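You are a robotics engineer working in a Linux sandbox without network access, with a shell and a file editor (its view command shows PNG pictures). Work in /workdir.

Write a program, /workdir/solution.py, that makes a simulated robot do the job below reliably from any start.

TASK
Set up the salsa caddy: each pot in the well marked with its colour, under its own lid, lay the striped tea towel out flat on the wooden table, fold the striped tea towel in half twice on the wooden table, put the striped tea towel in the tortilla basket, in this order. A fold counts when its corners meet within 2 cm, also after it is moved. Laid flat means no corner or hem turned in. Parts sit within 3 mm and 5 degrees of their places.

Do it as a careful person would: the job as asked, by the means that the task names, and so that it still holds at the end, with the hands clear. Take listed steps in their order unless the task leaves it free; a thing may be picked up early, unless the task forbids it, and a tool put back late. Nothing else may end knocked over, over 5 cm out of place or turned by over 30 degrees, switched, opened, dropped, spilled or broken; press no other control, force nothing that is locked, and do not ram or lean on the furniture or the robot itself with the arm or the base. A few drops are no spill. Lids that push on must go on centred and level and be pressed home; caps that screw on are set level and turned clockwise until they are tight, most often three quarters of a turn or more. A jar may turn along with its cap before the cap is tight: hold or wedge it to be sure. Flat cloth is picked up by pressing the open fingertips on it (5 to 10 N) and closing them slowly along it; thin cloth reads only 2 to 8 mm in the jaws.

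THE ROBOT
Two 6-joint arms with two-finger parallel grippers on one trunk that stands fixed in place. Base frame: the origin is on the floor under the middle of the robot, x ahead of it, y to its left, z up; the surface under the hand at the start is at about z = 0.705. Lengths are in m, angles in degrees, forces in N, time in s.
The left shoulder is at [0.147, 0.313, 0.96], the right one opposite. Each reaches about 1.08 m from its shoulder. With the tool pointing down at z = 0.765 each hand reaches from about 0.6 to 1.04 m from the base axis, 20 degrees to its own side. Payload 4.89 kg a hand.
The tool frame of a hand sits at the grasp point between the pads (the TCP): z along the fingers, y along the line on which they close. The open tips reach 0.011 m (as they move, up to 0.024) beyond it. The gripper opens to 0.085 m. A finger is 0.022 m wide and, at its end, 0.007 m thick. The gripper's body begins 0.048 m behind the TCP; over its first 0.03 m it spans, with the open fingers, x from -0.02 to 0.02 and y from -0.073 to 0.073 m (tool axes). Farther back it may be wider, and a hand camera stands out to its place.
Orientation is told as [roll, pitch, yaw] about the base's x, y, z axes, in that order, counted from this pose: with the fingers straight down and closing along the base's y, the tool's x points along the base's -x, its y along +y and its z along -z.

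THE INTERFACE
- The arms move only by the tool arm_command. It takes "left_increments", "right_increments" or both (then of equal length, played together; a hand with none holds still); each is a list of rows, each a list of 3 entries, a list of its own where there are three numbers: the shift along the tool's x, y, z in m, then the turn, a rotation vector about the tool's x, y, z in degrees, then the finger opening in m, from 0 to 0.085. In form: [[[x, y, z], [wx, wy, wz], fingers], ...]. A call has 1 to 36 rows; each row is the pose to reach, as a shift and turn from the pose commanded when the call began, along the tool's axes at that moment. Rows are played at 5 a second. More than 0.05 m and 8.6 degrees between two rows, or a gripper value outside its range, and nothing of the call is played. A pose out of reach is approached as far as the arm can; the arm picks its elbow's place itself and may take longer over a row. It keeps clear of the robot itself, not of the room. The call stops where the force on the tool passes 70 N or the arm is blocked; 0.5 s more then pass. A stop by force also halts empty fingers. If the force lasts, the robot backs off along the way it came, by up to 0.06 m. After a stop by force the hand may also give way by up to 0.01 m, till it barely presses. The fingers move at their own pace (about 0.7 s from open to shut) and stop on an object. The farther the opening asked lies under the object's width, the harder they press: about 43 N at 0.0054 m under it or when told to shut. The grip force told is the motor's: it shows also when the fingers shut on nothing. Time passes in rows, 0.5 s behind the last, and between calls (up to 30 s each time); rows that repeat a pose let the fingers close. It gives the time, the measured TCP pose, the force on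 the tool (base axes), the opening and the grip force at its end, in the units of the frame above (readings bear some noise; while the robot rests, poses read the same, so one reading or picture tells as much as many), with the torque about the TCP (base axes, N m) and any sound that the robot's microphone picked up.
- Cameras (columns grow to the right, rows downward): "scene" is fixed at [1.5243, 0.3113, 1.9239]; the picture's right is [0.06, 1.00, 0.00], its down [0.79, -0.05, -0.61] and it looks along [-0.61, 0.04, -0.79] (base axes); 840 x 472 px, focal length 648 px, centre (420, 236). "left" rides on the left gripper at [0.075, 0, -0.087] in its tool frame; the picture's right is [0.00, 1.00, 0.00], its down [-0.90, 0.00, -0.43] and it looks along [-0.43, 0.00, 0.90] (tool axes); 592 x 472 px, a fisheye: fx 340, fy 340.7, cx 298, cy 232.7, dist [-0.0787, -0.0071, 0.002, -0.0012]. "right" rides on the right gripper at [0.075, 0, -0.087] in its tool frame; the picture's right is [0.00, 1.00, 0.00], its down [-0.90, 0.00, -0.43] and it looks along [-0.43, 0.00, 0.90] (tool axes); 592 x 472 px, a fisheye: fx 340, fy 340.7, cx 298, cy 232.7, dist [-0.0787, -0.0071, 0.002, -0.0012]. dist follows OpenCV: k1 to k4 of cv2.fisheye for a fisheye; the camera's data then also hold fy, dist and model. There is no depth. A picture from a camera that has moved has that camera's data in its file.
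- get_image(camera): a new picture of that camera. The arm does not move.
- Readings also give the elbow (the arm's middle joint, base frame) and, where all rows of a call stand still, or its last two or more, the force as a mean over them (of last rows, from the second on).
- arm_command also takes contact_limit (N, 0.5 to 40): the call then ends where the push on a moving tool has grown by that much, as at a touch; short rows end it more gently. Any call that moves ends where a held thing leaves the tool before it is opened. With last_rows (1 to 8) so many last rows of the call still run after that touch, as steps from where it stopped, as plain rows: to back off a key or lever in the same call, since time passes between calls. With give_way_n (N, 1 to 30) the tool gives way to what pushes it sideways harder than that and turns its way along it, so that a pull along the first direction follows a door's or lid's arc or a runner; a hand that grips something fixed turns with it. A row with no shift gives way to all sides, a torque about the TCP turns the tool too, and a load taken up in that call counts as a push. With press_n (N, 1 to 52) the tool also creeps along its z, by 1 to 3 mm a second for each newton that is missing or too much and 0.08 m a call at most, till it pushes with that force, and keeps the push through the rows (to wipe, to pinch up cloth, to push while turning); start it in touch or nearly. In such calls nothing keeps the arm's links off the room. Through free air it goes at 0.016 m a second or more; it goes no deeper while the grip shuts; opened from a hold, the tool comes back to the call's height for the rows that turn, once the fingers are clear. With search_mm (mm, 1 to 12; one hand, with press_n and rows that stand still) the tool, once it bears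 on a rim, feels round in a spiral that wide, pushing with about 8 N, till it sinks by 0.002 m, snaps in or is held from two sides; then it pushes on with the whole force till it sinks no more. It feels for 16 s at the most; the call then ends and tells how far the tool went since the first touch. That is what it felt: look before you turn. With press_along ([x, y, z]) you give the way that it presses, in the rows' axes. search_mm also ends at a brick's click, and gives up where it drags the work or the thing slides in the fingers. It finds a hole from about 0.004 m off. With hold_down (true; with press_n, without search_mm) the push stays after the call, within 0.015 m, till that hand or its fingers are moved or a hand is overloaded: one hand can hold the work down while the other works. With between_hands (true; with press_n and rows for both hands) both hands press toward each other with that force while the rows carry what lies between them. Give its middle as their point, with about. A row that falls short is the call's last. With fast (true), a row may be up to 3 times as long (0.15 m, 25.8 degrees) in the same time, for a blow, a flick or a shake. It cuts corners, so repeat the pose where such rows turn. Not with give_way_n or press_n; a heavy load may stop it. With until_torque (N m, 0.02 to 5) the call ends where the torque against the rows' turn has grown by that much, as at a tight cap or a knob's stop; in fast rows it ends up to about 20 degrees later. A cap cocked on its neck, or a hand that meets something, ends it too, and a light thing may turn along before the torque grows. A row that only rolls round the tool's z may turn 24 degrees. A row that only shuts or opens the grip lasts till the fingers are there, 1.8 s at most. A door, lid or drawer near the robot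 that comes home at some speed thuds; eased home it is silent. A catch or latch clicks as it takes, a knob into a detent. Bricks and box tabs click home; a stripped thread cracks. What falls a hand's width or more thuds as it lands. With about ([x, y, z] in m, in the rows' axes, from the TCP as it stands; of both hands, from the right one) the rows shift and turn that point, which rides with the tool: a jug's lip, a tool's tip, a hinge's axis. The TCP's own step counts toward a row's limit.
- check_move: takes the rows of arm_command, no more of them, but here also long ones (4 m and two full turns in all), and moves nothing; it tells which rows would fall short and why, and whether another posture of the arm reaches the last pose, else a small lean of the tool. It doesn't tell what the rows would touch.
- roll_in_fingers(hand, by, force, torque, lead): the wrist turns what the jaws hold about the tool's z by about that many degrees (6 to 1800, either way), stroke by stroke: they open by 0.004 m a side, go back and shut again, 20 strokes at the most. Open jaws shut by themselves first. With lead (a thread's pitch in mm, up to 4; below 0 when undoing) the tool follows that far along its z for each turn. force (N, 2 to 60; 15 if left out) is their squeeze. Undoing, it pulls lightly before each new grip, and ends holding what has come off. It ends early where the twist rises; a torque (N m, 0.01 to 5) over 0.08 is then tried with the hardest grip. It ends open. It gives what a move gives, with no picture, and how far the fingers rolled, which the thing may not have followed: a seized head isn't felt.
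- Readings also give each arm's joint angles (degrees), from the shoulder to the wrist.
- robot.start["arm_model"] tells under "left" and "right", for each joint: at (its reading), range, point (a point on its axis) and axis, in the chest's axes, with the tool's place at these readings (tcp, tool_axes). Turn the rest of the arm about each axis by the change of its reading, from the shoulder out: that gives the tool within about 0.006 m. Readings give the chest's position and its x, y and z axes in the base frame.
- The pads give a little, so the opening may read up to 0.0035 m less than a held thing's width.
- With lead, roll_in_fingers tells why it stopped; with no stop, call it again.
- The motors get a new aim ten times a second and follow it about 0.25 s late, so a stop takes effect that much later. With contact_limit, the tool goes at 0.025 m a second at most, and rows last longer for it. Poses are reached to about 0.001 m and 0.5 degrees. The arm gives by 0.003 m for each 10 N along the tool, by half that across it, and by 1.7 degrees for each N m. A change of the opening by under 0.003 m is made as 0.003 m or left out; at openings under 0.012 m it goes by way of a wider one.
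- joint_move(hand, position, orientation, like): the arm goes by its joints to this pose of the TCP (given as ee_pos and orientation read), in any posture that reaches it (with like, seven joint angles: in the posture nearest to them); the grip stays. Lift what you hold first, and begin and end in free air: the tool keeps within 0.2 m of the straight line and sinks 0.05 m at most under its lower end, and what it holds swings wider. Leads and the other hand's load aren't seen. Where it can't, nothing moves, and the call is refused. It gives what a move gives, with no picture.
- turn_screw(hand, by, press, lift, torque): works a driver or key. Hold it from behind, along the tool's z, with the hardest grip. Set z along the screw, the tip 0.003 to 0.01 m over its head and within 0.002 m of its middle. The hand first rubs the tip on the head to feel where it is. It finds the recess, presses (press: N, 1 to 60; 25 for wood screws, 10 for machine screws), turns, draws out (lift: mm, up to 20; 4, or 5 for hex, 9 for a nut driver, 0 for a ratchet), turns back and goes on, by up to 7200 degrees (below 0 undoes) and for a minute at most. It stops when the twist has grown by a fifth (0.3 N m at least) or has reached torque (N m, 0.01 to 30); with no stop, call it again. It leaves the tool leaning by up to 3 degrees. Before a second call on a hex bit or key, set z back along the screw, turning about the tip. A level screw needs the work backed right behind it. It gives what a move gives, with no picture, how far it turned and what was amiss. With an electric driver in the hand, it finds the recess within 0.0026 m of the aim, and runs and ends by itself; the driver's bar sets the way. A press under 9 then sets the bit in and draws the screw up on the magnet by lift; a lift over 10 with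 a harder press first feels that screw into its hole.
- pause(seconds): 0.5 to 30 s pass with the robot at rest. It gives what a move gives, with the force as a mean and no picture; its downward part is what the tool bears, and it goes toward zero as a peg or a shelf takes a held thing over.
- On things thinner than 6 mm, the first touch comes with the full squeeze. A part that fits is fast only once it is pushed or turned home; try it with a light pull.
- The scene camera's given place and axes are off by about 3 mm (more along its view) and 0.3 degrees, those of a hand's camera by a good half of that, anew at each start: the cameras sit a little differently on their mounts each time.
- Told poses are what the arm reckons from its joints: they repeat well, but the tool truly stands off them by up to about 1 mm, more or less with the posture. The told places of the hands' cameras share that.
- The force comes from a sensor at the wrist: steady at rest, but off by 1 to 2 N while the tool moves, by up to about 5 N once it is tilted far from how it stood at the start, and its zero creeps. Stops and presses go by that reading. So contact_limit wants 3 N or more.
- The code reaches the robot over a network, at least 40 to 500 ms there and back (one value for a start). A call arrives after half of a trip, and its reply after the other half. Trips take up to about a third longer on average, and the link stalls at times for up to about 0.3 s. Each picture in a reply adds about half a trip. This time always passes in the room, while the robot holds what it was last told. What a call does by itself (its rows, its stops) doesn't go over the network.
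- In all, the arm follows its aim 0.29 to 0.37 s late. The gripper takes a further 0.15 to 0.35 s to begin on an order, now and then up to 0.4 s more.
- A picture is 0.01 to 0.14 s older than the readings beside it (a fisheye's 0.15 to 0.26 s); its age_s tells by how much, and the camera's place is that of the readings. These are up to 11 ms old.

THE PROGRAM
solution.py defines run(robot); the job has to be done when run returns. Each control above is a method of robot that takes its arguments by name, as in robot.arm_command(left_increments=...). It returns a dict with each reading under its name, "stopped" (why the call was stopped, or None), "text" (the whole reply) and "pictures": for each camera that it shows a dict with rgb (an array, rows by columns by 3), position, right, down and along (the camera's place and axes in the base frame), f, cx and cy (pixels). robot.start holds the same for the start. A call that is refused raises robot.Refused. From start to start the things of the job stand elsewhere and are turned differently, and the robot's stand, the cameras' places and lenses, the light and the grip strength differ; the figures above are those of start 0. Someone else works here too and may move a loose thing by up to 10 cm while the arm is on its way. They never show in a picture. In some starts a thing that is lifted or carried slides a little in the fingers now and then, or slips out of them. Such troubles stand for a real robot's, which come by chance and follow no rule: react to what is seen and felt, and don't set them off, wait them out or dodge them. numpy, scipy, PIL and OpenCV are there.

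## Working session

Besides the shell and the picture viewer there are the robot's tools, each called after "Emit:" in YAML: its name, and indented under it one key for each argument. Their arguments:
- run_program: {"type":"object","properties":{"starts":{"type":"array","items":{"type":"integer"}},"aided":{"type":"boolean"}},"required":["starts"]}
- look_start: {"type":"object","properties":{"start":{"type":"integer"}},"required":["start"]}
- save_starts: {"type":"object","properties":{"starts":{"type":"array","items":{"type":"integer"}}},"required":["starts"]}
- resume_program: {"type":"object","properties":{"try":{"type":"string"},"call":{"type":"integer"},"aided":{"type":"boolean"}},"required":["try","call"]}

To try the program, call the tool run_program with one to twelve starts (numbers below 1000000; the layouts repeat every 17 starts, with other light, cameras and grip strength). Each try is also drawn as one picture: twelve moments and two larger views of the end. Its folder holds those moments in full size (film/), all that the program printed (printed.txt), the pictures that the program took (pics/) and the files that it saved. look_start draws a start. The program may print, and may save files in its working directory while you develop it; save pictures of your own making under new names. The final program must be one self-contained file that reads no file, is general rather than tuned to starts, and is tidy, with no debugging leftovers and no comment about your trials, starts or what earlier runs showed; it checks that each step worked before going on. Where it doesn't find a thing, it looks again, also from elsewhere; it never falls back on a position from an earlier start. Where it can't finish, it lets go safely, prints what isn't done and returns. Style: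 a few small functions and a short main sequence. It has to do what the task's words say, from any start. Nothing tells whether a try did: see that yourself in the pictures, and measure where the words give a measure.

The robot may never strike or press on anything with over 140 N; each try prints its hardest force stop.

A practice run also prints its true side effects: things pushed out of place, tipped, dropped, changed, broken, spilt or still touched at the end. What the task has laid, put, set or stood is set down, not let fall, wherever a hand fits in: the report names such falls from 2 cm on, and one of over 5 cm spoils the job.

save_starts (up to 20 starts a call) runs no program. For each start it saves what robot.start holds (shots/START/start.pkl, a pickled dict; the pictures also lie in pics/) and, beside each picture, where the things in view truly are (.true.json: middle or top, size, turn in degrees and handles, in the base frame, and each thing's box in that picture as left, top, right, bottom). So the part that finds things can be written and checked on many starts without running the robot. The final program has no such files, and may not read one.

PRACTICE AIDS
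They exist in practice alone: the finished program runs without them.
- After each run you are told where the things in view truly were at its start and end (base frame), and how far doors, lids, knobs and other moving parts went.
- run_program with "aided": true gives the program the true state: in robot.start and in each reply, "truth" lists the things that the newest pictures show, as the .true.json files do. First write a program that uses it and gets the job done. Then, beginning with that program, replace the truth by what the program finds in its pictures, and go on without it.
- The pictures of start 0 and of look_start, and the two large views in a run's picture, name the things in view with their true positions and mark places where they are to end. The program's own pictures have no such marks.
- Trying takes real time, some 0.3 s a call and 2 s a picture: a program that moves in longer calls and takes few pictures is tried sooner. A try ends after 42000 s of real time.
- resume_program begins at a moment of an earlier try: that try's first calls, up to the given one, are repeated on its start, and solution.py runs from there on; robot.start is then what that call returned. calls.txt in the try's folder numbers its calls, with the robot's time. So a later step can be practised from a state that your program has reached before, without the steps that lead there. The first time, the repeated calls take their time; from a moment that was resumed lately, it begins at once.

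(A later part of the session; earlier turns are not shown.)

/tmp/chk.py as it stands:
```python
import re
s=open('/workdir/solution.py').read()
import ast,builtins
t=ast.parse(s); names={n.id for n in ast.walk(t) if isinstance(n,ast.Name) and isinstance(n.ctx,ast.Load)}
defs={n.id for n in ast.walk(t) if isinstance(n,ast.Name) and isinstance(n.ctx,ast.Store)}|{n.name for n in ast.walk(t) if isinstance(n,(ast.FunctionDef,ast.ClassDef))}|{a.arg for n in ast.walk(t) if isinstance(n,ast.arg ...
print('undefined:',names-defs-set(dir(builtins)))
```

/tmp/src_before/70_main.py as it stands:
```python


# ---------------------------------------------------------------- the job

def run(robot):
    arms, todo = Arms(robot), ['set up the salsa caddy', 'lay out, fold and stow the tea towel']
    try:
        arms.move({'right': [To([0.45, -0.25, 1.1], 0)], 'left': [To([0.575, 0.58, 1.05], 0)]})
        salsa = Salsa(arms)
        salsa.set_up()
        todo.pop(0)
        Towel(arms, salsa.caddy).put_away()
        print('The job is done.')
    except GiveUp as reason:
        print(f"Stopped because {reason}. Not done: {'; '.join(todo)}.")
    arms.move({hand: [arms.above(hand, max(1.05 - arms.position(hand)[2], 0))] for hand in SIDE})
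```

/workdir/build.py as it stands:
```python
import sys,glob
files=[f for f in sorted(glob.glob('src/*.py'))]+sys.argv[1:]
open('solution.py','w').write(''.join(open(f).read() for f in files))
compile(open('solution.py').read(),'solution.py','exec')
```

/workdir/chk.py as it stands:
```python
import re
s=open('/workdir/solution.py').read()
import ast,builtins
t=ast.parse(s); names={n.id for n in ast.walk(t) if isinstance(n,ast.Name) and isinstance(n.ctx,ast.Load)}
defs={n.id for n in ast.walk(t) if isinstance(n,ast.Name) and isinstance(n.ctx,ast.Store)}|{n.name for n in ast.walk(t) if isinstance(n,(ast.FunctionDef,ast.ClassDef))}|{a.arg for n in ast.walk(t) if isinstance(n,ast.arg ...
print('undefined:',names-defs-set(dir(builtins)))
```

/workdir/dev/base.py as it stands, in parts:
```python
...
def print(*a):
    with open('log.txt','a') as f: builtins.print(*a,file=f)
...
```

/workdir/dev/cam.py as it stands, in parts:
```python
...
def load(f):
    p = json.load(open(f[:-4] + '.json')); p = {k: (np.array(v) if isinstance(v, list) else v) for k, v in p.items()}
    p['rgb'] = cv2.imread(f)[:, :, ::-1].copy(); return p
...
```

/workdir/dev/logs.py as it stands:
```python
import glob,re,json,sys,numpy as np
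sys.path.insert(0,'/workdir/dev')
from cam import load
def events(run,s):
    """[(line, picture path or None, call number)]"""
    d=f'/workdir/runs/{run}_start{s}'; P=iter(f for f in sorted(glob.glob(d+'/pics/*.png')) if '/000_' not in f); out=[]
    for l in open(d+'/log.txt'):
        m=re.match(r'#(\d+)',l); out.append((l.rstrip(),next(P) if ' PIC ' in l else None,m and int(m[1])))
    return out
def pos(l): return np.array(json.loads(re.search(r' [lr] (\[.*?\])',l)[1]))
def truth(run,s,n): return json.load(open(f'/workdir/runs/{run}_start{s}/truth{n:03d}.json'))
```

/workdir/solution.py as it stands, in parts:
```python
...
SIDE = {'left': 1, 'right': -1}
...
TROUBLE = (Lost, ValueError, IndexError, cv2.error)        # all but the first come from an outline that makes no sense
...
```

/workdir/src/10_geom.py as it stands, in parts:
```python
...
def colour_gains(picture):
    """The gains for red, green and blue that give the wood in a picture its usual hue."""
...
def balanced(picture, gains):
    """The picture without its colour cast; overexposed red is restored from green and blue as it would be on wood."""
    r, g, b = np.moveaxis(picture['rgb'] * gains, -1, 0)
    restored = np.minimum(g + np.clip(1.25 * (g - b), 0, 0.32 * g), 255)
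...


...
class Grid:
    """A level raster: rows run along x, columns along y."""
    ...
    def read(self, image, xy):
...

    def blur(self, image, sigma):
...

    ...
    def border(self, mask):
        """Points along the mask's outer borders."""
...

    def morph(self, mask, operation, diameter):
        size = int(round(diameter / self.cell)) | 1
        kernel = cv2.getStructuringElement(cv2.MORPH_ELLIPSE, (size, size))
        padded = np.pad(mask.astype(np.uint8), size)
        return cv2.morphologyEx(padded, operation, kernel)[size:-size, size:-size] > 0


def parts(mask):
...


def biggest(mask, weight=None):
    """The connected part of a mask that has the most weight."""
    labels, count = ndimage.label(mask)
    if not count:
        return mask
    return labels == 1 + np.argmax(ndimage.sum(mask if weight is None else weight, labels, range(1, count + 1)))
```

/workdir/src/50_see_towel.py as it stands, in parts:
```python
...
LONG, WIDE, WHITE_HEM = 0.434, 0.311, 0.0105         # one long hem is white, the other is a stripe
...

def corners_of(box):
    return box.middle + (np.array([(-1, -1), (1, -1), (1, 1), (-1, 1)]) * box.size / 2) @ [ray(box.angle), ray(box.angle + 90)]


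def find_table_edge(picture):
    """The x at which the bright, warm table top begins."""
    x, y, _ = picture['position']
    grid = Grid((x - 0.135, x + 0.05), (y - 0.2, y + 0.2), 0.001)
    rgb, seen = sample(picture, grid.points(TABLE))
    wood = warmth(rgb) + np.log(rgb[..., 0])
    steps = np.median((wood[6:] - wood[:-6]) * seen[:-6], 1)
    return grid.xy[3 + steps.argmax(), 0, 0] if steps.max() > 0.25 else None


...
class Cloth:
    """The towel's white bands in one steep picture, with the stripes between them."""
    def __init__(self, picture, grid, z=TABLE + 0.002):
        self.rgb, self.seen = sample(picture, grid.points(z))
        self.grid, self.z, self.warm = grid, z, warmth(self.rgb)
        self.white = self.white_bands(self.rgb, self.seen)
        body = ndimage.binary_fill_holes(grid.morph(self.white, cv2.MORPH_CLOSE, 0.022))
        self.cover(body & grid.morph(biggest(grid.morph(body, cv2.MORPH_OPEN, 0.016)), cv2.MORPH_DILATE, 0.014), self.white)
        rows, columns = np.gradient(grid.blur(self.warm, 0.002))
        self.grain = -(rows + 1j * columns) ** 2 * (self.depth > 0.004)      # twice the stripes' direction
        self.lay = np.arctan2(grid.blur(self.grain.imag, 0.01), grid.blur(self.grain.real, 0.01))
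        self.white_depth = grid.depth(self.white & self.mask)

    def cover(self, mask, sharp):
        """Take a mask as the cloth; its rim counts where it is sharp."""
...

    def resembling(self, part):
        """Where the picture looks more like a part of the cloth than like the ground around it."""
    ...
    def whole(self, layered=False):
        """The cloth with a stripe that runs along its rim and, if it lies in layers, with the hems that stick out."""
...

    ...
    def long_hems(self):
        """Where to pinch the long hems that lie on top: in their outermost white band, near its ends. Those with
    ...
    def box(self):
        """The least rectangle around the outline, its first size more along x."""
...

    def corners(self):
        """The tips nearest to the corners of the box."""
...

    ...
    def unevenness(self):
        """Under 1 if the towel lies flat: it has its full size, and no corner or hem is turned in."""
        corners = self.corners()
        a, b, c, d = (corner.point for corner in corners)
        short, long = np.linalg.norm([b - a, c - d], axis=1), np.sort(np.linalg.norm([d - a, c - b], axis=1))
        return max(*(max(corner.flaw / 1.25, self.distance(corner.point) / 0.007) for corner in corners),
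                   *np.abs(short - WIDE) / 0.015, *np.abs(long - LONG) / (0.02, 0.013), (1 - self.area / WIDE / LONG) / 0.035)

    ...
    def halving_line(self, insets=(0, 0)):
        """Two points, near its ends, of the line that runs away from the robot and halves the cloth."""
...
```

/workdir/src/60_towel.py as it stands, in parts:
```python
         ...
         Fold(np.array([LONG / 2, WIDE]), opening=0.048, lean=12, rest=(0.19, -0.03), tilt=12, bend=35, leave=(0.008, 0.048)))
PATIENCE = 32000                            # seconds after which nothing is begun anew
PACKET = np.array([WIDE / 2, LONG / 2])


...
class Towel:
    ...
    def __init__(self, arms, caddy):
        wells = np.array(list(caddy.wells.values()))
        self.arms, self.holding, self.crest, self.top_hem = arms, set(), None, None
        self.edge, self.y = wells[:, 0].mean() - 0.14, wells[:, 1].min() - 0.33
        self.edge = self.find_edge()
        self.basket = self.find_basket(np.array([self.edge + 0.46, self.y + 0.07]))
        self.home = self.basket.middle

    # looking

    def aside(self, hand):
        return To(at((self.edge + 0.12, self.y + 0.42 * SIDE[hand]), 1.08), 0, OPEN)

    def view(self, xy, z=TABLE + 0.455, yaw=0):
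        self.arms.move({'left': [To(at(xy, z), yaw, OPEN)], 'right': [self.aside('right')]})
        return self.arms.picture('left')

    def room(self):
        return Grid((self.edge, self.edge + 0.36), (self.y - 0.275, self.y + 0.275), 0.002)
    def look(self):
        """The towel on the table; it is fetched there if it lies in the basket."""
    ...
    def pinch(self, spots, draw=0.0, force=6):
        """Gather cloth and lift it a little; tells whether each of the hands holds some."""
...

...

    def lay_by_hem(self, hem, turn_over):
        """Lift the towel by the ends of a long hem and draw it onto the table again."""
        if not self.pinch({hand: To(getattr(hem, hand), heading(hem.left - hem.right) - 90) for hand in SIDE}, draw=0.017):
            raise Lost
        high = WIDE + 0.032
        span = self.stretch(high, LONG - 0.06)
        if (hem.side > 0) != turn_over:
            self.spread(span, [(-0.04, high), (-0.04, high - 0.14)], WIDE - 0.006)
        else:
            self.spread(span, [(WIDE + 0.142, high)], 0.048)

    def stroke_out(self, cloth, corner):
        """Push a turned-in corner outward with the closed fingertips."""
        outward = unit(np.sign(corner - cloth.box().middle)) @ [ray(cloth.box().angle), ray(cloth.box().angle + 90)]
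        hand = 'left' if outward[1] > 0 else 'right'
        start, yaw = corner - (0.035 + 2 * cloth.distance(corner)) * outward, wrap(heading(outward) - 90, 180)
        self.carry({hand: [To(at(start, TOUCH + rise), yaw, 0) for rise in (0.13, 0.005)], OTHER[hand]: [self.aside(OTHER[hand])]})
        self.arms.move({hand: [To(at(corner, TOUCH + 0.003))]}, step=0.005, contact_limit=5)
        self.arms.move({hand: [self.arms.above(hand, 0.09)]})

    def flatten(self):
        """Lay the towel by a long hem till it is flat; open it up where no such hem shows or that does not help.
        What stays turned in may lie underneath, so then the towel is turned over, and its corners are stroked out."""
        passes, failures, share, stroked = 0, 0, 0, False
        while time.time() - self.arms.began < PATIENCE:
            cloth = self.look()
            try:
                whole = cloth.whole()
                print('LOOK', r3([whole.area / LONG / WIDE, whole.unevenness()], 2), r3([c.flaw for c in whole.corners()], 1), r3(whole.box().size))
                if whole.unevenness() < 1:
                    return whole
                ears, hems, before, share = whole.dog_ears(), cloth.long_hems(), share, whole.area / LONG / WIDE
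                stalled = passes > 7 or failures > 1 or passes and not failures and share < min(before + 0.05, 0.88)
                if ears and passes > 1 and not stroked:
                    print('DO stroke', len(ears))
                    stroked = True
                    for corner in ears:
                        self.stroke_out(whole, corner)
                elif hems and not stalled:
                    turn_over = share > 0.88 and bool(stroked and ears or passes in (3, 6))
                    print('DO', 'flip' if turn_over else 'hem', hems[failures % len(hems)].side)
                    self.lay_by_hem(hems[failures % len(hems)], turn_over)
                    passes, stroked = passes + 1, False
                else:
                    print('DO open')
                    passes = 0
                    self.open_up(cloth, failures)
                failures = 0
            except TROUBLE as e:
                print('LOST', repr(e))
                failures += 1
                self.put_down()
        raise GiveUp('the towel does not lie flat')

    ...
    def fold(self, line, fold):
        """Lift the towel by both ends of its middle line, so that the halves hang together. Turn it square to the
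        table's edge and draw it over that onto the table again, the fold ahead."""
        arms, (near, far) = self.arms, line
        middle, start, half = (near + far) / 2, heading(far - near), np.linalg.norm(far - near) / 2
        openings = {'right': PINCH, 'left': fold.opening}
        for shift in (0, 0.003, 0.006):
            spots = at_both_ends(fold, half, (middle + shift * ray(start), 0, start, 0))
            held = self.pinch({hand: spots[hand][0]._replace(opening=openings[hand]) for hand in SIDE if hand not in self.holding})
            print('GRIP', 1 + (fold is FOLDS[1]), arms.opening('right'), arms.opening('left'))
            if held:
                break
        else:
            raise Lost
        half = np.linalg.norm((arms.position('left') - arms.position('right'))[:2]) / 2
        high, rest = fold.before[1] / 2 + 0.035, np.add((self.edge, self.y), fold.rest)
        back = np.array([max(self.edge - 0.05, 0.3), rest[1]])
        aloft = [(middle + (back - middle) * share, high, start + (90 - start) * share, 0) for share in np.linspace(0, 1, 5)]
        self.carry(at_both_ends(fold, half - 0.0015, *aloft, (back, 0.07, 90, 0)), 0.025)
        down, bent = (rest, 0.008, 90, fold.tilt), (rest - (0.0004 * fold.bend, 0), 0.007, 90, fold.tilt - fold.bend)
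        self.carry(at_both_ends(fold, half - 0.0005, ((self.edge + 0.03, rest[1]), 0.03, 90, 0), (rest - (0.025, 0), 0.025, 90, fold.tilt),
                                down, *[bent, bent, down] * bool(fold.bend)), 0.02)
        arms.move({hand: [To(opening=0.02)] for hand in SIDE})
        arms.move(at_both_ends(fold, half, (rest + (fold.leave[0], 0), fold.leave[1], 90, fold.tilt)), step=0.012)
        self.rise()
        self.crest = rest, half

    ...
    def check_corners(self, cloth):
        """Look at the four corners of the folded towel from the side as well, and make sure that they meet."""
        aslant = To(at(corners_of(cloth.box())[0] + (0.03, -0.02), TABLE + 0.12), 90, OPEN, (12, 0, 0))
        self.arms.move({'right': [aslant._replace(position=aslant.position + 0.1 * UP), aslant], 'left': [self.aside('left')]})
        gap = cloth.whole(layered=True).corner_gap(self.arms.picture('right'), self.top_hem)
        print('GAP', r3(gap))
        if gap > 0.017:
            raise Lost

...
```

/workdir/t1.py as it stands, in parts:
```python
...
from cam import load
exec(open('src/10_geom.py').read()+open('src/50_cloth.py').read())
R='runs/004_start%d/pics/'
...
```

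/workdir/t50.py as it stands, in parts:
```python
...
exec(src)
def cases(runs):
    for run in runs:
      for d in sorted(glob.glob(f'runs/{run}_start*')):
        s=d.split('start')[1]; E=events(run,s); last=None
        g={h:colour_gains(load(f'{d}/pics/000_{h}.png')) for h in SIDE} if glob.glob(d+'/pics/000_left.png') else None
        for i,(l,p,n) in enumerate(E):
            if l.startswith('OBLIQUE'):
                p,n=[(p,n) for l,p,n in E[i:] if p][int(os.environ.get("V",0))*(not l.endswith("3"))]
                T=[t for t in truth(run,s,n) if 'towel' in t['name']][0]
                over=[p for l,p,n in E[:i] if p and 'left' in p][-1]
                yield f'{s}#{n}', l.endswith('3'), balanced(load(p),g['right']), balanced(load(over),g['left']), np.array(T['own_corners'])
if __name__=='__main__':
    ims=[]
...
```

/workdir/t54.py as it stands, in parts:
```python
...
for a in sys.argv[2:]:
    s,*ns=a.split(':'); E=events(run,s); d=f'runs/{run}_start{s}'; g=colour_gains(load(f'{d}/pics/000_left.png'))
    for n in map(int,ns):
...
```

View /workdir/viz/a.png

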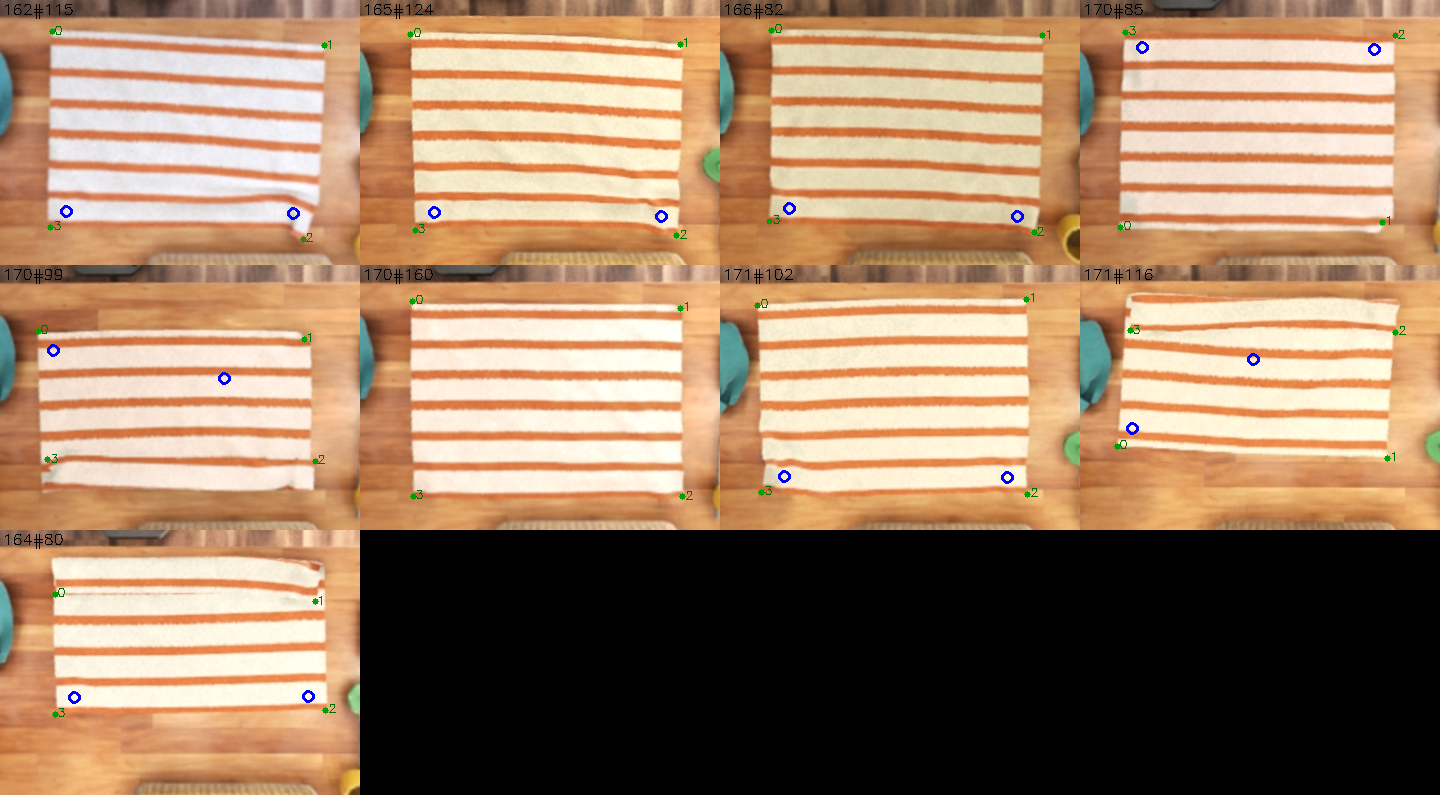

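```bash
cd /workdir; sed -n 1,40p t50.py | cut -c1-220; cat > t67.py <<'E'
exec(open('t50.py').read().split("def cases")[0])
def get(run,s,n):
    E=events(run,s); d=f'runs/{run}_start{s}'; g=colour_gains(load(f'{d}/pics/000_left.png'))
    i=[k for k,(l,p,m) in enumerate(E) if p and m==n][0]; pic=balanced(load(E[i][1]),g)
    x,y,_=pic['position']; edge=x+.075-.175
    return pic, Cloth(pic,Grid((edge,edge+.36),(y-.275,y+.275),.002))
if __name__=='__main__':
    for s,n in ((168,74),(170,99),(171,116),(164,80),(165,140)):
        pic,c=get('097',s,n); print(s,n,[(h.side,np.round(h.right,3).tolist()) for h in c.long_hems()])
    ims=[]
    for s,n in ((171,83),(171,97),(171,102),(170,66),(170,80),(170,85),(169,98),(164,50),(166,63)):
        pic,c=get('097',s,n); w=c.whole(); im=cv2.resize(c.rgb[...,::-1].clip(0,255).astype(np.uint8),None,fx=1.8,fy=1.8)
        U=lambda p: tuple(int(v) for v in ((np.asarray(p)[:2]-c.grid.origin)/c.grid.cell*1.8+.4)[::-1])
        for p in c.grid.border(w.mask): im[U(p)[1],U(p)[0]]=(255,0,0)
        for t in w.corners(): cv2.putText(im,'%.1f'%t.flaw,U(t.point+.05*t.inward),0,.5,(0,0,0))
        for k in [t for t in truth('097',s,n) if 'towel' in t['name']][0]['own_corners']: cv2.circle(im,U(k),2,(0,160,0),-1)
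        cv2.putText(im,f'{s}#{n}',(200,150),0,.6,(0,0,0)); ims.append(im[:322,:494])
    cv2.imwrite('viz/a.png',np.vstack([np.hstack(ims[i:i+3]) for i in range(0,len(ims),3)]))
E
python3 t67.py
```

```text
import sys,glob,json,re; sys.path.insert(0,'dev')
from logs import *
import cv2,os
src=''.join(open(f).read() for f in sorted(glob.glob('src/*.py'))); r3=lambda v,n=3: np.round(np.asarray(v,float),n).tolist()
exec(src)
def cases(runs):
    for run in runs:
      for d in sorted(glob.glob(f'runs/{run}_start*')):
        s=d.split('start')[1]; E=events(run,s); last=None
        g={h:colour_gains(load(f'{d}/pics/000_{h}.png')) for h in SIDE} if glob.glob(d+'/pics/000_left.png') else None
        for i,(l,p,n) in enumerate(E):
            if l.startswith('OBLIQUE'):
                p,n=[(p,n) for l,p,n in E[i:] if p][int(os.environ.get("V",0))*(not l.endswith("3"))]
                T=[t for t in truth(run,s,n) if 'towel' in t['name']][0]
                over=[p for l,p,n in E[:i] if p and 'left' in p][-1]
                yield f'{s}#{n}', l.endswith('3'), balanced(load(p),g['right']), balanced(load(over),g['left']), np.array(T['own_corners'])
if __name__=='__main__':
    ims=[]
    for name,basket,pic,over,c in cases(sys.argv[1:]):
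        m=c[:,:2].min(0); G=Grid((m[0]-.025,m[0]+.085),(m[1]-.025,m[1]+.075),.0004); z=c[:,2].mean()
        im=sample(pic,G.points(z))[0][...,::-1].clip(0,255).astype(np.uint8).copy()
        for k in np.argsort(c[:,2]):
            u=(onto_level(pic,c[k],z)-G.origin)/G.cell; cv2.circle(im,(int(u[1]),int(u[0])),2,(255,0,0) if k==c[:,2].argmax() else (0,160,0),-1)
        cv2.putText(im,f"{name} {round(1000*max(np.linalg.norm(a-b) for a in c for b in c))} z{1000*(c[:,2].max()-TABLE):.0f}",(2,14),0,.5,(0,0,0)); ims.append(im[:270,:245])
    ims+=[0*ims[0]]*(-len(ims)%6); cv2.imwrite('viz/a.png',np.vstack([np.hstack(ims[i:i+6]) for i in range(0,len(ims),6)]))
168 74 [(np.float32(-1.0), [0.489, 0.026]), (np.float32(1.0), [0.675, 0.027])]
170 99 [(np.float32(1.0), [0.692, 0.074]), (np.float32(-1.0), [0.477, 0.071]), (np.float32(-1.0), [0.49, 0.071])]
171 116 [(np.float32(1.0), [0.719, -0.079]), (np.float32(1.0), [0.736, -0.081]), (np.float32(-1.0), [0.531, -0.069])]
164 80 [(np.float32(1.0), [0.626, 0.005]), (np.float32(-1.0), [0.412, -0.002])]
165 140 [(np.float32(1.0), [0.656, -0.015]), (np.float32(-1.0), [0.531, -0.005])]
```

View /workdir/viz/a.png

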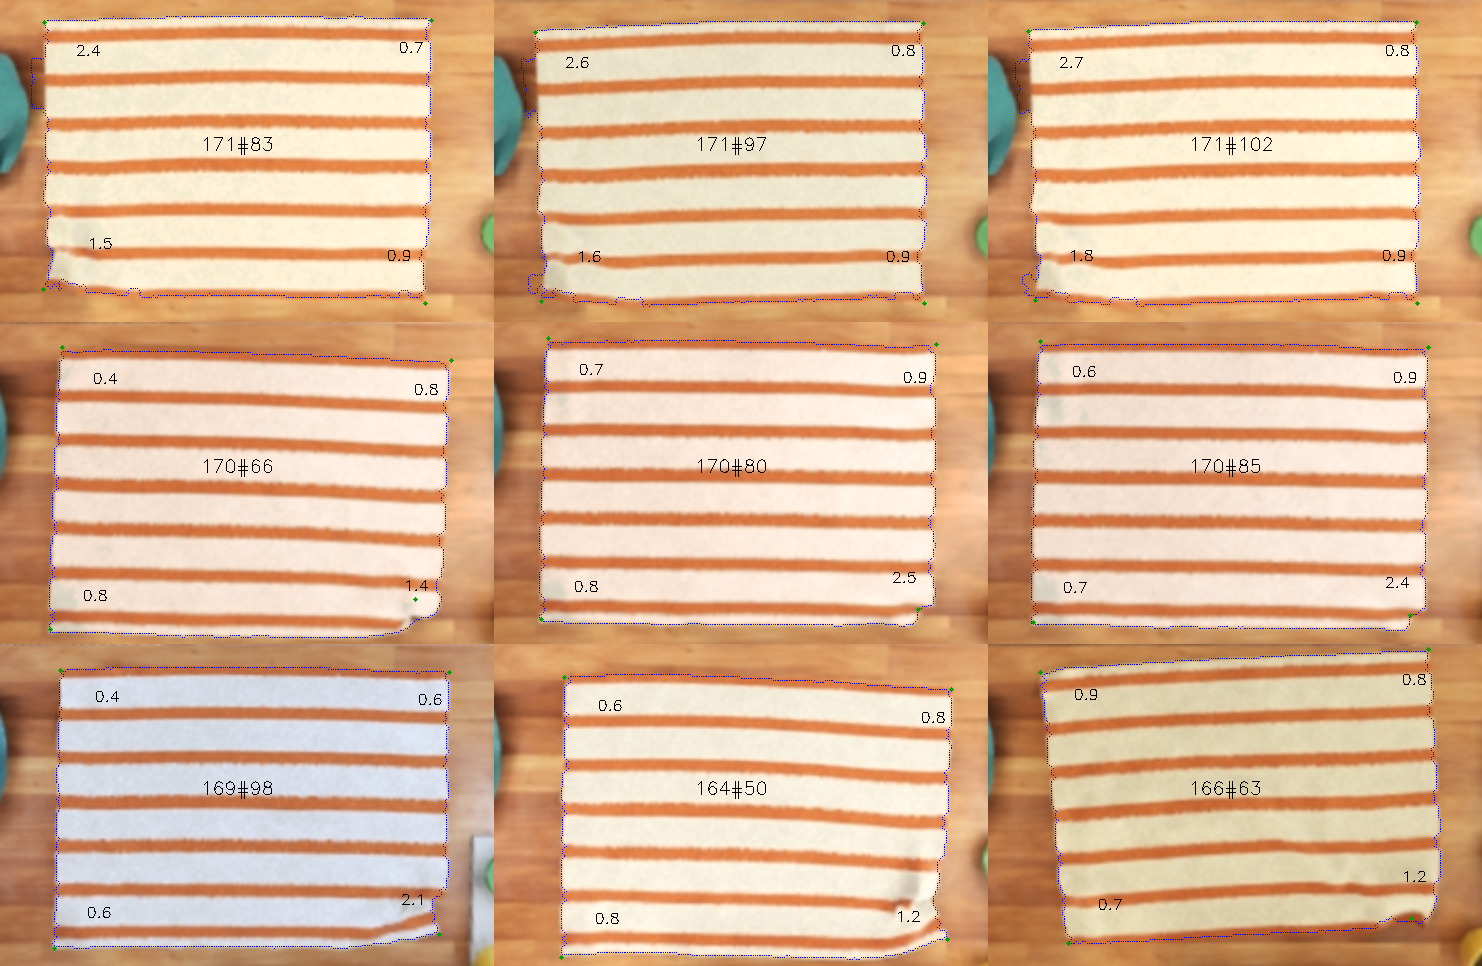

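```bash
cd /workdir; cat > t68.py <<'E'
exec(open('t67.py').read().split("if __name__")[0])
import builtins
old=Cloth.whole
def new(self, layered=False):
    grid, whole, fringe = self.grid, copy(self), self.resembling(self.white_depth < -0.003)
    rows, columns = np.gradient(grid.blur(self.depth, 0.002))
    lengthwise = np.cos(np.angle(-(rows + 1j * columns) ** 2) - self.lay) > 0
    fringe = (fringe | self.resembling(self.white)) & (self.depth > -0.04) if layered else fringe & (self.depth > -0.016) & lengthwise
    whole.cover(biggest(grid.morph(grid.morph(self.mask | fringe, cv2.MORPH_CLOSE, 0.006), cv2.MORPH_OPEN, 0.006)), True)
    return whole
rows=[]
for run in sys.argv[1:]:
  for d in sorted(glob.glob(f'runs/{run}_start*')):
    s=d.split('start')[1]; E=events(run,s); last=None
    for l,p,n in E:
        if p: last=n
        if l.startswith('LOOK') and last:
            try: T=[t for t in truth(run,s,last) if 'towel' in t['name']][0]
            except Exception: continue
            if T['lies_open']<.93: continue
            pic,c=get(run,s,last); a,b=old(c),new(c); k=np.array(T['own_corners'])
            dd=lambda i,j: round(1000*np.linalg.norm(k[i]-k[j]))
            cs=[x.point for x in b.corners()]
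            rows.append((f'{run}/{s}#{last}',a.unevenness(),b.unevenness(),[dd(0,1),dd(2,3),dd(0,3),dd(1,2)],T['lies_open'],b.area/LONG/WIDE,min(np.linalg.norm(cs[3]-cs[0]),np.linalg.norm(cs[2]-cs[1]))))
print(len(rows),'old ok',sum(r[1]<1 for r in rows),'new ok',sum(r[2]<1 for r in rows))
for r in rows:
    if abs(r[1]-r[2])>.15 or (r[1]<1)!=(r[2]<1) or r[2]<1 and r[6]<.421: print(r[0],'%.2f %.2f'%r[1:3],r[3],r[4],'%.3f %.3f'%r[5:])
E
time python3 t68.py 089 097
```

```text
113 old ok 41 new ok 39
089/138#197 0.59 0.81 [426, 432, 305, 310] 0.98 0.994 0.426
089/138#365 1.41 1.70 [420, 432, 305, 304] 0.98 0.988 0.427
089/139#356 0.70 0.88 [431, 428, 308, 309] 0.98 1.000 0.419
089/140#203 0.65 1.15 [431, 432, 305, 308] 0.97 0.991 0.429
089/140#366 0.61 0.93 [428, 431, 309, 307] 0.98 0.999 0.431
089/144#303 0.82 0.80 [424, 432, 308, 311] 0.98 0.988 0.418
089/144#317 0.79 0.81 [425, 432, 307, 311] 1.0 0.982 0.419
089/144#331 0.98 1.00 [422, 432, 304, 317] 0.98 0.988 0.417
089/144#336 0.80 0.82 [422, 433, 310, 317] 0.98 0.993 0.418
089/146#431 2.26 2.00 [426, 382, 292, 307] 0.98 0.999 0.409
089/147#391 2.12 1.00 [430, 421, 296, 314] 0.98 0.977 0.414
089/147#438 0.67 0.91 [427, 424, 302, 317] 0.98 0.981 0.417
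089/148#177 1.03 0.98 [427, 411, 284, 309] 0.96 0.976 0.420
089/148#333 2.17 1.60 [416, 432, 309, 300] 1.0 1.002 0.416
089/148#380 1.60 1.36 [411, 429, 311, 291] 0.99 0.990 0.416
089/149#199 1.16 1.39 [411, 430, 314, 312] 0.95 0.955 0.414
089/149#213 0.76 0.98 [430, 433, 304, 310] 0.99 0.999 0.427
089/149#411 0.58 1.02 [428, 429, 305, 307] 0.99 0.999 0.424
097/164#163 0.86 0.86 [428, 426, 307, 307] 0.98 0.985 0.419
097/165#124 0.92 1.35 [431, 418, 313, 306] 0.96 0.964 0.418
097/166#77 0.81 0.82 [433, 408, 306, 309] 0.97 0.985 0.420
097/166#82 0.76 0.79 [433, 423, 306, 315] 0.98 0.989 0.420
097/168#58 0.75 1.04 [430, 436, 313, 305] 0.99 0.993 0.428
097/171#83 1.95 1.75 [430, 424, 297, 314] 0.98 0.973 0.406
097/171#97 2.12 1.57 [431, 425, 299, 312] 0.98 0.974 0.410
097/171#102 2.17 1.50 [431, 425, 299, 312] 0.98 0.978 0.412
097/172#115 0.67 0.83 [432, 430, 310, 314] 1.0 1.005 0.426
097/172#129 0.83 0.88 [429, 423, 315, 313] 0.99 1.006 0.416
real	0m14.428s
user	0m14.266s
sys	0m0.396s
```

```bash
cd /workdir; for t in -0.6 -0.85; do sed -i "s/- self.lay) > [-0-9.]*/- self.lay) > $t/" t68.py; echo == $t; python3 t68.py 089 097; done; sed -i 's/or r\[2\]<1 and r\[6\]<.421/or r[0]=="097\/162#115"/' t68.py
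```

```text
== -0.6
113 old ok 41 new ok 42
089/138#197 0.59 0.79 [426, 432, 305, 310] 0.98 0.994 0.426
089/138#365 1.41 1.70 [420, 432, 305, 304] 0.98 0.989 0.427
089/139#356 0.70 0.88 [431, 428, 308, 309] 0.98 1.001 0.419
089/140#203 0.65 0.99 [431, 432, 305, 308] 0.97 0.992 0.429
089/140#366 0.61 0.80 [428, 431, 309, 307] 0.98 1.000 0.431
089/144#303 0.82 0.80 [424, 432, 308, 311] 0.98 0.989 0.418
089/144#317 0.79 0.79 [425, 432, 307, 311] 1.0 0.982 0.420
089/144#331 0.98 0.98 [422, 432, 304, 317] 0.98 0.988 0.417
089/144#336 0.80 0.81 [422, 433, 310, 317] 0.98 0.993 0.419
089/146#431 2.26 1.71 [426, 382, 292, 307] 0.98 1.000 0.407
089/147#391 2.12 1.00 [430, 421, 296, 314] 0.98 0.978 0.414
089/147#438 0.67 0.78 [427, 424, 302, 317] 0.98 0.982 0.420
089/148#177 1.03 0.98 [427, 411, 284, 309] 0.96 0.976 0.420
089/148#333 2.17 1.60 [416, 432, 309, 300] 1.0 1.002 0.416
089/149#213 0.76 0.93 [430, 433, 304, 310] 0.99 1.000 0.427
089/149#411 0.58 0.74 [428, 429, 305, 307] 0.99 1.000 0.424
097/164#163 0.86 0.86 [428, 426, 307, 307] 0.98 0.985 0.419
097/165#124 0.92 1.35 [431, 418, 313, 306] 0.96 0.964 0.418
097/166#77 0.81 0.82 [433, 408, 306, 309] 0.97 0.985 0.420
097/166#82 0.76 0.79 [433, 423, 306, 315] 0.98 0.990 0.420
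097/171#83 1.95 1.75 [430, 424, 297, 314] 0.98 0.973 0.406
097/171#97 2.12 1.54 [431, 425, 299, 312] 0.98 0.976 0.411
097/171#102 2.17 1.54 [431, 425, 299, 312] 0.98 0.978 0.414
097/172#129 0.83 0.88 [429, 423, 315, 313] 0.99 1.006 0.416
== -0.85
113 old ok 41 new ok 40
089/138#365 1.41 1.70 [420, 432, 305, 304] 0.98 0.990 0.427
089/139#356 0.70 0.80 [431, 428, 308, 309] 0.98 1.002 0.419
089/144#303 0.82 0.80 [424, 432, 308, 311] 0.98 0.990 0.418
089/144#317 0.79 0.79 [425, 432, 307, 311] 1.0 0.983 0.419
089/144#331 0.98 0.98 [422, 432, 304, 317] 0.98 0.990 0.416
089/144#336 0.80 0.81 [422, 433, 310, 317] 0.98 0.995 0.419
089/146#431 2.26 1.67 [426, 382, 292, 307] 0.98 1.001 0.407
089/147#391 2.12 1.45 [430, 421, 296, 314] 0.98 0.981 0.413
089/147#438 0.67 0.70 [427, 424, 302, 317] 0.98 0.984 0.420
097/164#163 0.86 0.86 [428, 426, 307, 307] 0.98 0.986 0.419
097/165#124 0.92 1.35 [431, 418, 313, 306] 0.96 0.966 0.419
097/166#77 0.81 0.82 [433, 408, 306, 309] 0.97 0.986 0.419
097/166#82 0.76 0.79 [433, 423, 306, 315] 0.98 0.991 0.420
097/171#83 1.95 1.79 [430, 424, 297, 314] 0.98 0.975 0.407
097/171#97 2.12 1.52 [431, 425, 299, 312] 0.98 0.979 0.411
097/171#102 2.17 1.73 [431, 425, 299, 312] 0.98 0.981 0.416
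097/172#129 0.83 0.88 [429, 423, 315, 313] 0.99 1.008 0.416
```

```bash
cd /workdir; cp src/50_see_towel.py /tmp/50_before.py; python3 - <<'E'
p='src/50_see_towel.py'; s=open(p).read()
s=s.replace('''        fringe = (fringe | self.resembling(self.white)) & (self.depth > -0.04) if layered else fringe & (self.depth > -0.016)
''','''        if layered:
            fringe = (fringe | self.resembling(self.white)) & (self.depth > -0.04)
        else:
            fringe &= (self.depth > -0.016) & (np.cos(np.angle(grain_of(grid, self.depth)) - self.lay) > -0.75)
''')
s=s.replace('''        rows, columns = np.gradient(grid.blur(self.warm, 0.002))
        self.grain = -(rows + 1j * columns) ** 2 * (self.depth > 0.004)      # twice the stripes' direction
''','''        self.grain = grain_of(grid, self.warm) * (self.depth > 0.004)
''')
s=s.replace('''def corners_of(box):''','''def grain_of(grid, image):
    """Complex numbers whose angle is twice the heading of an image's edges."""
    rows, columns = np.gradient(grid.blur(image, 0.002))
    return -(rows + 1j * columns) ** 2


def corners_of(box):''')
s=s.replace("(0.02, 0.013), (1 - self.area","(0.018, 0.013), (1 - self.area")
open(p,'w').write(s)
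p='src/60_towel.py'; s=open(p).read()
s=s.replace("def lay_by_hem(self, hem, turn_over):","def lay_by_hem(self, hem, other_face=False):").replace("if (hem.side > 0) != turn_over:","if (hem.side > 0) != other_face:")
s=s.replace('''    def stroke_out(self, cloth, corner):''','''    def turn_over(self, hem):
        """Lay the towel on its other face. That leaves the held hem folded back, so it is then laid by the opposite one."""
        self.lay_by_hem(hem, other_face=True)
        opposite = [other for other in self.look().long_hems() if other.side == hem.side]
        if opposite:
            self.lay_by_hem(opposite[0])

    def stroke_out(self, cloth, corner):''')
s=s.replace('''                    turn_over = share > 0.88 and bool(stroked and ears or passes in (3, 6))
                    print('DO', 'flip' if turn_over else 'hem', hems[failures % len(hems)].side)
                    self.lay_by_hem(hems[failures % len(hems)], turn_over)
''','''                    stubborn = share > 0.88 and (stroked and ears or passes in (3, 6))
                    print('DO', 'flip' if stubborn else 'hem', hems[failures % len(hems)].side)
                    (self.turn_over if stubborn else self.lay_by_hem)(hems[failures % len(hems)])
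''')
open(p,'w').write(s)
E
cat > t69.py <<'E'
exec(open('t67.py').read().split("if __name__")[0])
ns=dict(globals()); exec(open('/tmp/50_before.py').read(),ns); Old=ns['Cloth']
import builtins; out=[]
for run in sys.argv[1:]:
  for d in sorted(glob.glob(f'runs/{run}_start*')):
    s=d.split('start')[1]; E=events(run,s); last=None; g=colour_gains(load(f'{d}/pics/000_left.png')); G=None
    for l,p,n in E:
        if p: last=(n,p)
        if l.startswith('LOOK'): G=get(run,s,last[0])[1].grid if G is None else G
        if l.startswith(('FOLDED 1','FOLDED 2')):
            pic=balanced(load(last[1]),g); a,b=Old(pic,G).whole(),Cloth(pic,G).whole()
            out.append(np.r_[1000*(b.box().size-a.box().size),100*(b.area/b.box().size.prod()-a.area/a.box().size.prod()),1000*np.abs(b.halving_line()-a.halving_line()).max()])
            if np.abs(out[-1]).max()>2.5: print(s,last[0],l[:32],out[-1].round(1))
print(len(out),np.mean(out,0).round(2))
E
python3 t69.py 089
```

```text
35 [ 0.    0.   -0.31  0.09]
```

```bash
cd /workdir; python3 - <<'E'
import glob,re,os,collections,numpy as np,time
R=collections.defaultdict(list)
for f in glob.glob('runs/*_start*/log.txt'):
    L=[re.match(r'#(\d+) t=(\d+)/(\d+)',l) for l in open(f)]; L=[m for m in L if m]
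    if len(L)>20:
        a,b=L[len(L)//5],L[-1]
        if int(b[2])>int(a[2]): R[f.split('/')[1][:3]].append(((int(b[3])-int(a[3]))/(int(b[2])-int(a[2])),int(b[3])))
for k in sorted(R)[-28:]: print(k,len(R[k]),round(np.median([r[0] for r in R[k]]),1),max(r[1] for r in R[k]),end=' | ')
print()
for d in sorted(glob.glob('runs/097_*'))[:3]: print(d,[ (n,time.strftime('%H:%M:%S',time.gmtime(os.path.getmtime(d+'/'+n)))) for n in ('log.txt','film.png','calls.txt')])
E
grep -n "print\|r3(" src/*.py | cut -c1-150
```

```text
055 1 5.7 205 | 056 1 6.7 376 | 057 1 9.0 266 | 058 1 7.0 218 | 063 1 9.7 350 | 069 1 5.5 274 | 070 1 4.8 203 | 071 1 4.2 199 | 072 1 4.5 220 | 073 1 5.5 406 | 074 1 6.5 462 | 075 12 5.6 6025 | 077 1 4.7 241 | 078 1 22.2 1393 | 079 1 5.1 354 | 080 12 10.5 6069 | 081 1 9.2 634 | 087 1 11.0 461 | 088 1 11.4 322 | 089 12 10.2 9052 | 090 1 10.7 435 | 091 1 11.9 492 | 092 1 10.2 454 | 093 1 9.9 475 | 094 1 12.6 362 | 095 1 11.0 372 | 096 12 4.5 1501 | 097 12 10.3 3446 | 
runs/097_start162 [('log.txt', '22:12:51'), ('film.png', '00:00:00'), ('calls.txt', '00:00:00')]
runs/097_start163 [('log.txt', '22:14:06'), ('film.png', '00:00:00'), ('calls.txt', '00:00:00')]
runs/097_start164 [('log.txt', '22:12:54'), ('film.png', '00:00:00'), ('calls.txt', '00:00:00')]
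src/20_arms.py:87:                print('REFUSED', refusal)
src/30_ware.py:149:    print('   FITS', [(w and (w.kind[0], round(np.degrees(np.arccos(w.axis[2]))), round(heading(w.axis))), round(float(s), 2)) for 
src/30_ware.py:158:    print('   shown', kind, colour, r3(ware.middle - seat), r3(share, 2), hollow(sample(picture, top)[0].max(-1)))
src/40_salsa.py:62:        print('   FALLEN', ware.kind, r3(ware.middle), r3(ware.axis, 2))
src/40_salsa.py:113:        print('   aim', r3(held.middle - tcp, 4), r3(held.axis), r3(seen.middle - place.middle, 4), r3(share, 2))
src/40_salsa.py:128:            print('   insert', r3(touch - goal.position, 4), r3(push, 1), r3(torque))
src/40_salsa.py:168:            print('MISSING', missing)
src/50_see_towel.py:69:    print('   STEP', r3(offsets[3 + score.argmax()], 4), r3(score.max(), 2))
src/50_see_towel.py:276:        print('     line', r3(edges - rim), r3(drops[(drops > 0.04) & (drops == ndimage.maximum_filter1d(drops, 7))], 2))
src/50_see_towel.py:279:        print('   CORNERS', r3(np.array(corners) - corners[0])); global DBG; DBG = corners, self
src/60_towel.py:86:            print('BASKET', r3(middle - goal), angle)
src/60_towel.py:154:        print('   SPAN', r3(span() - 0.004))
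src/60_towel.py:216:                print('   TAIL', tip and r3([np.linalg.norm(tip.point - arms.position(holder)[:2]), tip.flaw], 2))
src/60_towel.py:277:                print('LOOK', r3([whole.area / LONG / WIDE, whole.unevenness()], 2), r3([c.flaw for c in whole.corners()], 1), r3(
src/60_towel.py:283:                    print('DO stroke', len(ears))
src/60_towel.py:289:                    print('DO', 'flip' if stubborn else 'hem', hems[failures % len(hems)].side)
src/60_towel.py:293:                    print('DO open')
src/60_towel.py:298:                print('LOST', repr(e))
src/60_towel.py:311:        print('   WHITE', r3(white))
src/60_towel.py:324:        print('TOP', arms.opening('right'), r3(hem, 4), r3(spine, 4))
src/60_towel.py:332:        print('BOTTOM', r3(hem, 4))
src/60_towel.py:348:            print('GRIP', 1 + (fold is FOLDS[1]), arms.opening('right'), arms.opening('left'))
src/60_towel.py:372:                print('LOST IN FOLD')
src/60_towel.py:375:            print('FOLDED', 1 + (fold is FOLDS[1]), r3(cloth.box().size), r3(cloth.area / cloth.box().size.prod(), 2))
src/60_towel.py:387:        print('GAP', r3(gap))
src/60_towel.py:405:            print('AGAIN', rise, arms.opening('right'), arms.opening('left'))
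src/60_towel.py:420:        print('FOLDED', 3, cloth.area and (r3(cloth.box().size), r3(cloth.area / cloth.box().size.prod(), 2), r3(cloth.box().middl
src/60_towel.py:435:                print('LOST FOLD', repr(e))
src/70_main.py:13:        print('The job is done.')
src/70_main.py:15:        print(f"Stopped because {reason}. Not done: {'; '.join(todo)}.")
```

```bash
cd /workdir; stat -c '%n %z' runs/097_start162/film.png runs/097_start173/film.png runs/089_start149/film.png runs/089_start149/log.txt; stat -c '%n %y' runs/089_start1*/log.txt | sort -k3 | tail -1
rm -rf /tmp/src_debug; cp -r src /tmp/src_debug; cp -r src dev/src_debug; python3 - <<'E'
import re,glob
for p in sorted(glob.glob('src/*.py')):
    if '70_' in p: continue
    s=open(p).read()
    s=''.join(l for l in s.splitlines(True) if not l.lstrip().startswith('print('))
    s=s.replace('except TROUBLE as e:','except TROUBLE:')
    open(p,'w').write(s)
p='src/60_towel.py'; s=open(p).read()
s=s.replace('''            held = self.pinch({hand: spots[hand][0]._replace(opening=openings[hand]) for hand in SIDE if hand not in self.holding})
            if held:
''','''            if self.pinch({hand: spots[hand][0]._replace(opening=openings[hand]) for hand in SIDE if hand not in self.holding}):
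''')
s=s.replace('''                if whole.unevenness() < 1:
                    return whole
''','''                if whole.unevenness() < 1:
                    print('The towel lies flat.')
                    return whole
''')
s=s.replace('''        if gap > 0.017:
''','''        print(f'The folded corners meet within {1000 * gap:.0f} mm.')
        if gap > GAP:
''')
s=s.replace('''PATIENCE = 32000                            # seconds after which nothing is begun anew
PACKET = np.array([WIDE / 2, LONG / 2])
''','''PACKET = np.array([WIDE / 2, LONG / 2])     # the towel's size when folded twice
GAP = 0.0175                                # the 2 cm allowed between its corners, less the error of seeing them
PATIENCE = 8 * 3600                         # seconds after which nothing is begun anew
''')
s=s.replace("while time.time() - self.arms.began < PATIENCE:","while self.patient():")
s=s.replace('''    # looking

''','''    def patient(self):
        return time.time() - self.arms.began < PATIENCE

    # looking

''')
open(p,'w').write(s)
p='src/70_main.py'; s=open(p).read()
s=s.replace('''        todo.pop(0)
''','''        todo.pop(0)
        print('The salsa caddy is set up.')
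''')
open(p,'w').write(s)
E
python3 build.py; python3 chk.py; python3 - <<'E'
import ast,re
s=open('/workdir/solution.py').read(); t=ast.parse(s)
names=[n.name for n in ast.walk(t) if isinstance(n,(ast.FunctionDef,ast.ClassDef))]+[x.id for n in t.body if isinstance(n,ast.Assign) for g in n.targets for x in ast.walk(g) if isinstance(x,ast.Name)]+[a.asname or a.name for n in t.body if isinstance(n,(ast.Import,ast.ImportFrom)) for a in n.names]
print('unused',[n for n in names if len(re.findall(r'\b'+n+r'\b',s))<2])
print(len(s.splitlines()), max(map(len,s.splitlines())))
E
grep -n "print\|r3(\|DBG\|truth\|open(" solution.py; python3 -m pyflakes solution.py 2>&1 | head; grep -n "border\|parts(" solution.py
```

```text
runs/097_start162/film.png 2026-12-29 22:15:33.711239074 +0000
runs/097_start173/film.png 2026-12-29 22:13:27.935244722 +0000
runs/089_start149/film.png 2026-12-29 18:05:42.255912323 +0000
runs/089_start149/log.txt 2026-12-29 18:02:23.947072202 +0000
runs/089_start142/log.txt 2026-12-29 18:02:55.942723669 +0000
undefined: set()
unused ['parts']
1333 152
1170:                    print('The towel lies flat.')
1268:        print(f'The folded corners meet within {1000 * gap:.0f} mm.')
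1328:        print('The salsa caddy is set up.')
1330:        print('The job is done.')
1332:        print(f"Stopped because {reason}. Not done: {'; '.join(todo)}.")
python3.13: No module named pyflakes
139:        """The distance to the mask's border, negative outside it."""
144:    def border(self, mask):
145:        """Points along the mask's outer borders."""
156:def parts(mask):
```

```bash
cd /workdir; python3 - <<'E'
p='src/10_geom.py'; s=open(p).read()
a=s.index("    def border(self, mask):"); b=s.index("    def morph(")
s=s[:a]+s[b:]
a=s.index("def parts(mask):"); b=s.index("def biggest(")
s=s[:a]+s[b:]
open(p,'w').write(s)
p='src/60_towel.py'; s=open(p).read()
s=s.replace("GAP = 0.0175                                #","GAP = 0.017                                 #")
open(p,'w').write(s)
E
diff -r dev/src_debug src | grep -v "^[0-9,]*[acd][0-9,]*$" | grep -v "^< *print(" | cut -c1-170; sed -n '/def flatten/,/def bare_hem/p' src/60_towel.py
python3 build.py dev/reach.py && python3 mock.py 0 | sort | uniq -c | sort -rn | head -20
python3 build.py; python3 chk.py; timeout 300 python3 mock.py 0 | tail -5
```

```text
diff -r dev/src_debug/10_geom.py src/10_geom.py
<     def border(self, mask):
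<         """Points along the mask's outer borders."""
<         contours, _ = cv2.findContours(mask.astype(np.uint8), cv2.RETR_EXTERNAL, cv2.CHAIN_APPROX_NONE)
<         return self.origin + np.vstack([c[:, 0, ::-1] for c in contours] + [np.zeros((0, 2))]) * self.cell
< 
< 
< 
< def parts(mask):
<     labels, count = ndimage.label(mask)
<     return [labels == k for k in range(1, count + 1)]
diff -r dev/src_debug/20_arms.py src/20_arms.py
diff -r dev/src_debug/30_ware.py src/30_ware.py
diff -r dev/src_debug/40_salsa.py src/40_salsa.py
diff -r dev/src_debug/50_see_towel.py src/50_see_towel.py
diff -r dev/src_debug/60_towel.py src/60_towel.py
< PATIENCE = 32000                            # seconds after which nothing is begun anew
< PACKET = np.array([WIDE / 2, LONG / 2])
---
> PACKET = np.array([WIDE / 2, LONG / 2])     # the towel's size when folded twice
> GAP = 0.017                                 # the 2 cm allowed between its corners, less the error of seeing them
> PATIENCE = 8 * 3600                         # seconds after which nothing is begun anew
>     def patient(self):
>         return time.time() - self.arms.began < PATIENCE
> 
<         while time.time() - self.arms.began < PATIENCE:
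---
>         while self.patient():
>                     print('The towel lies flat.')
<             except TROUBLE as e:
---
>             except TROUBLE:
<             held = self.pinch({hand: spots[hand][0]._replace(opening=openings[hand]) for hand in SIDE if hand not in self.holding})
<             if held:
---
>             if self.pinch({hand: spots[hand][0]._replace(opening=openings[hand]) for hand in SIDE if hand not in self.holding}):
<         if gap > 0.017:
---
>         print(f'The folded corners meet within {1000 * gap:.0f} mm.')
>         if gap > GAP:
<         while time.time() - self.arms.began < PATIENCE:
---
>         while self.patient():
<             except TROUBLE as e:
---
>             except TROUBLE:
diff -r dev/src_debug/70_main.py src/70_main.py
>         print('The salsa caddy is set up.')
    def flatten(self):
        """Lay the towel by a long hem till it is flat; open it up where no such hem shows or that does not help.
        What stays turned in may lie underneath, so then the towel is turned over, and its corners are stroked out."""
        passes, failures, share, stroked = 0, 0, 0, False
        while self.patient():
            cloth = self.look()
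            try:
                whole = cloth.whole()
                if whole.unevenness() < 1:
                    print('The towel lies flat.')
                    return whole
                ears, hems, before, share = whole.dog_ears(), cloth.long_hems(), share, whole.area / LONG / WIDE
                stalled = passes > 7 or failures > 1 or passes and not failures and share < min(before + 0.05, 0.88)
                if ears and passes > 1 and not stroked:
                    stroked = True
                    for corner in ears:
                        self.stroke_out(whole, corner)
                elif hems and not stalled:
                    stubborn = share > 0.88 and (stroked and ears or passes in (3, 6))
                    (self.turn_over if stubborn else self.lay_by_hem)(hems[failures % len(hems)])
                    passes, stroked = passes + 1, False
                else:
                    passes = 0
                    self.open_up(cloth, failures)
                failures = 0
            except TROUBLE:
                failures += 1
                self.put_down()
        raise GiveUp('the towel does not lie flat')

    # folding and stowing

    def bare_hem(self, cloth):
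     10 The folded corners meet within 0 mm.
     10    fold
      5    stow
      5    open_up
      5    fetch
      1 ok, t 1025
      1 layout 0.486 0.169
      1 layout 0.486 0.12
      1 layout 0.436 0.22
      1 layout 0.386 0.27
      1 layout 0.336 0.12
undefined: set()
Stopped because the red pot is not to be seen or does not go into its place. Not done: set up the salsa caddy; lay out, fold and stow the tea towel.
ok, t 504
```

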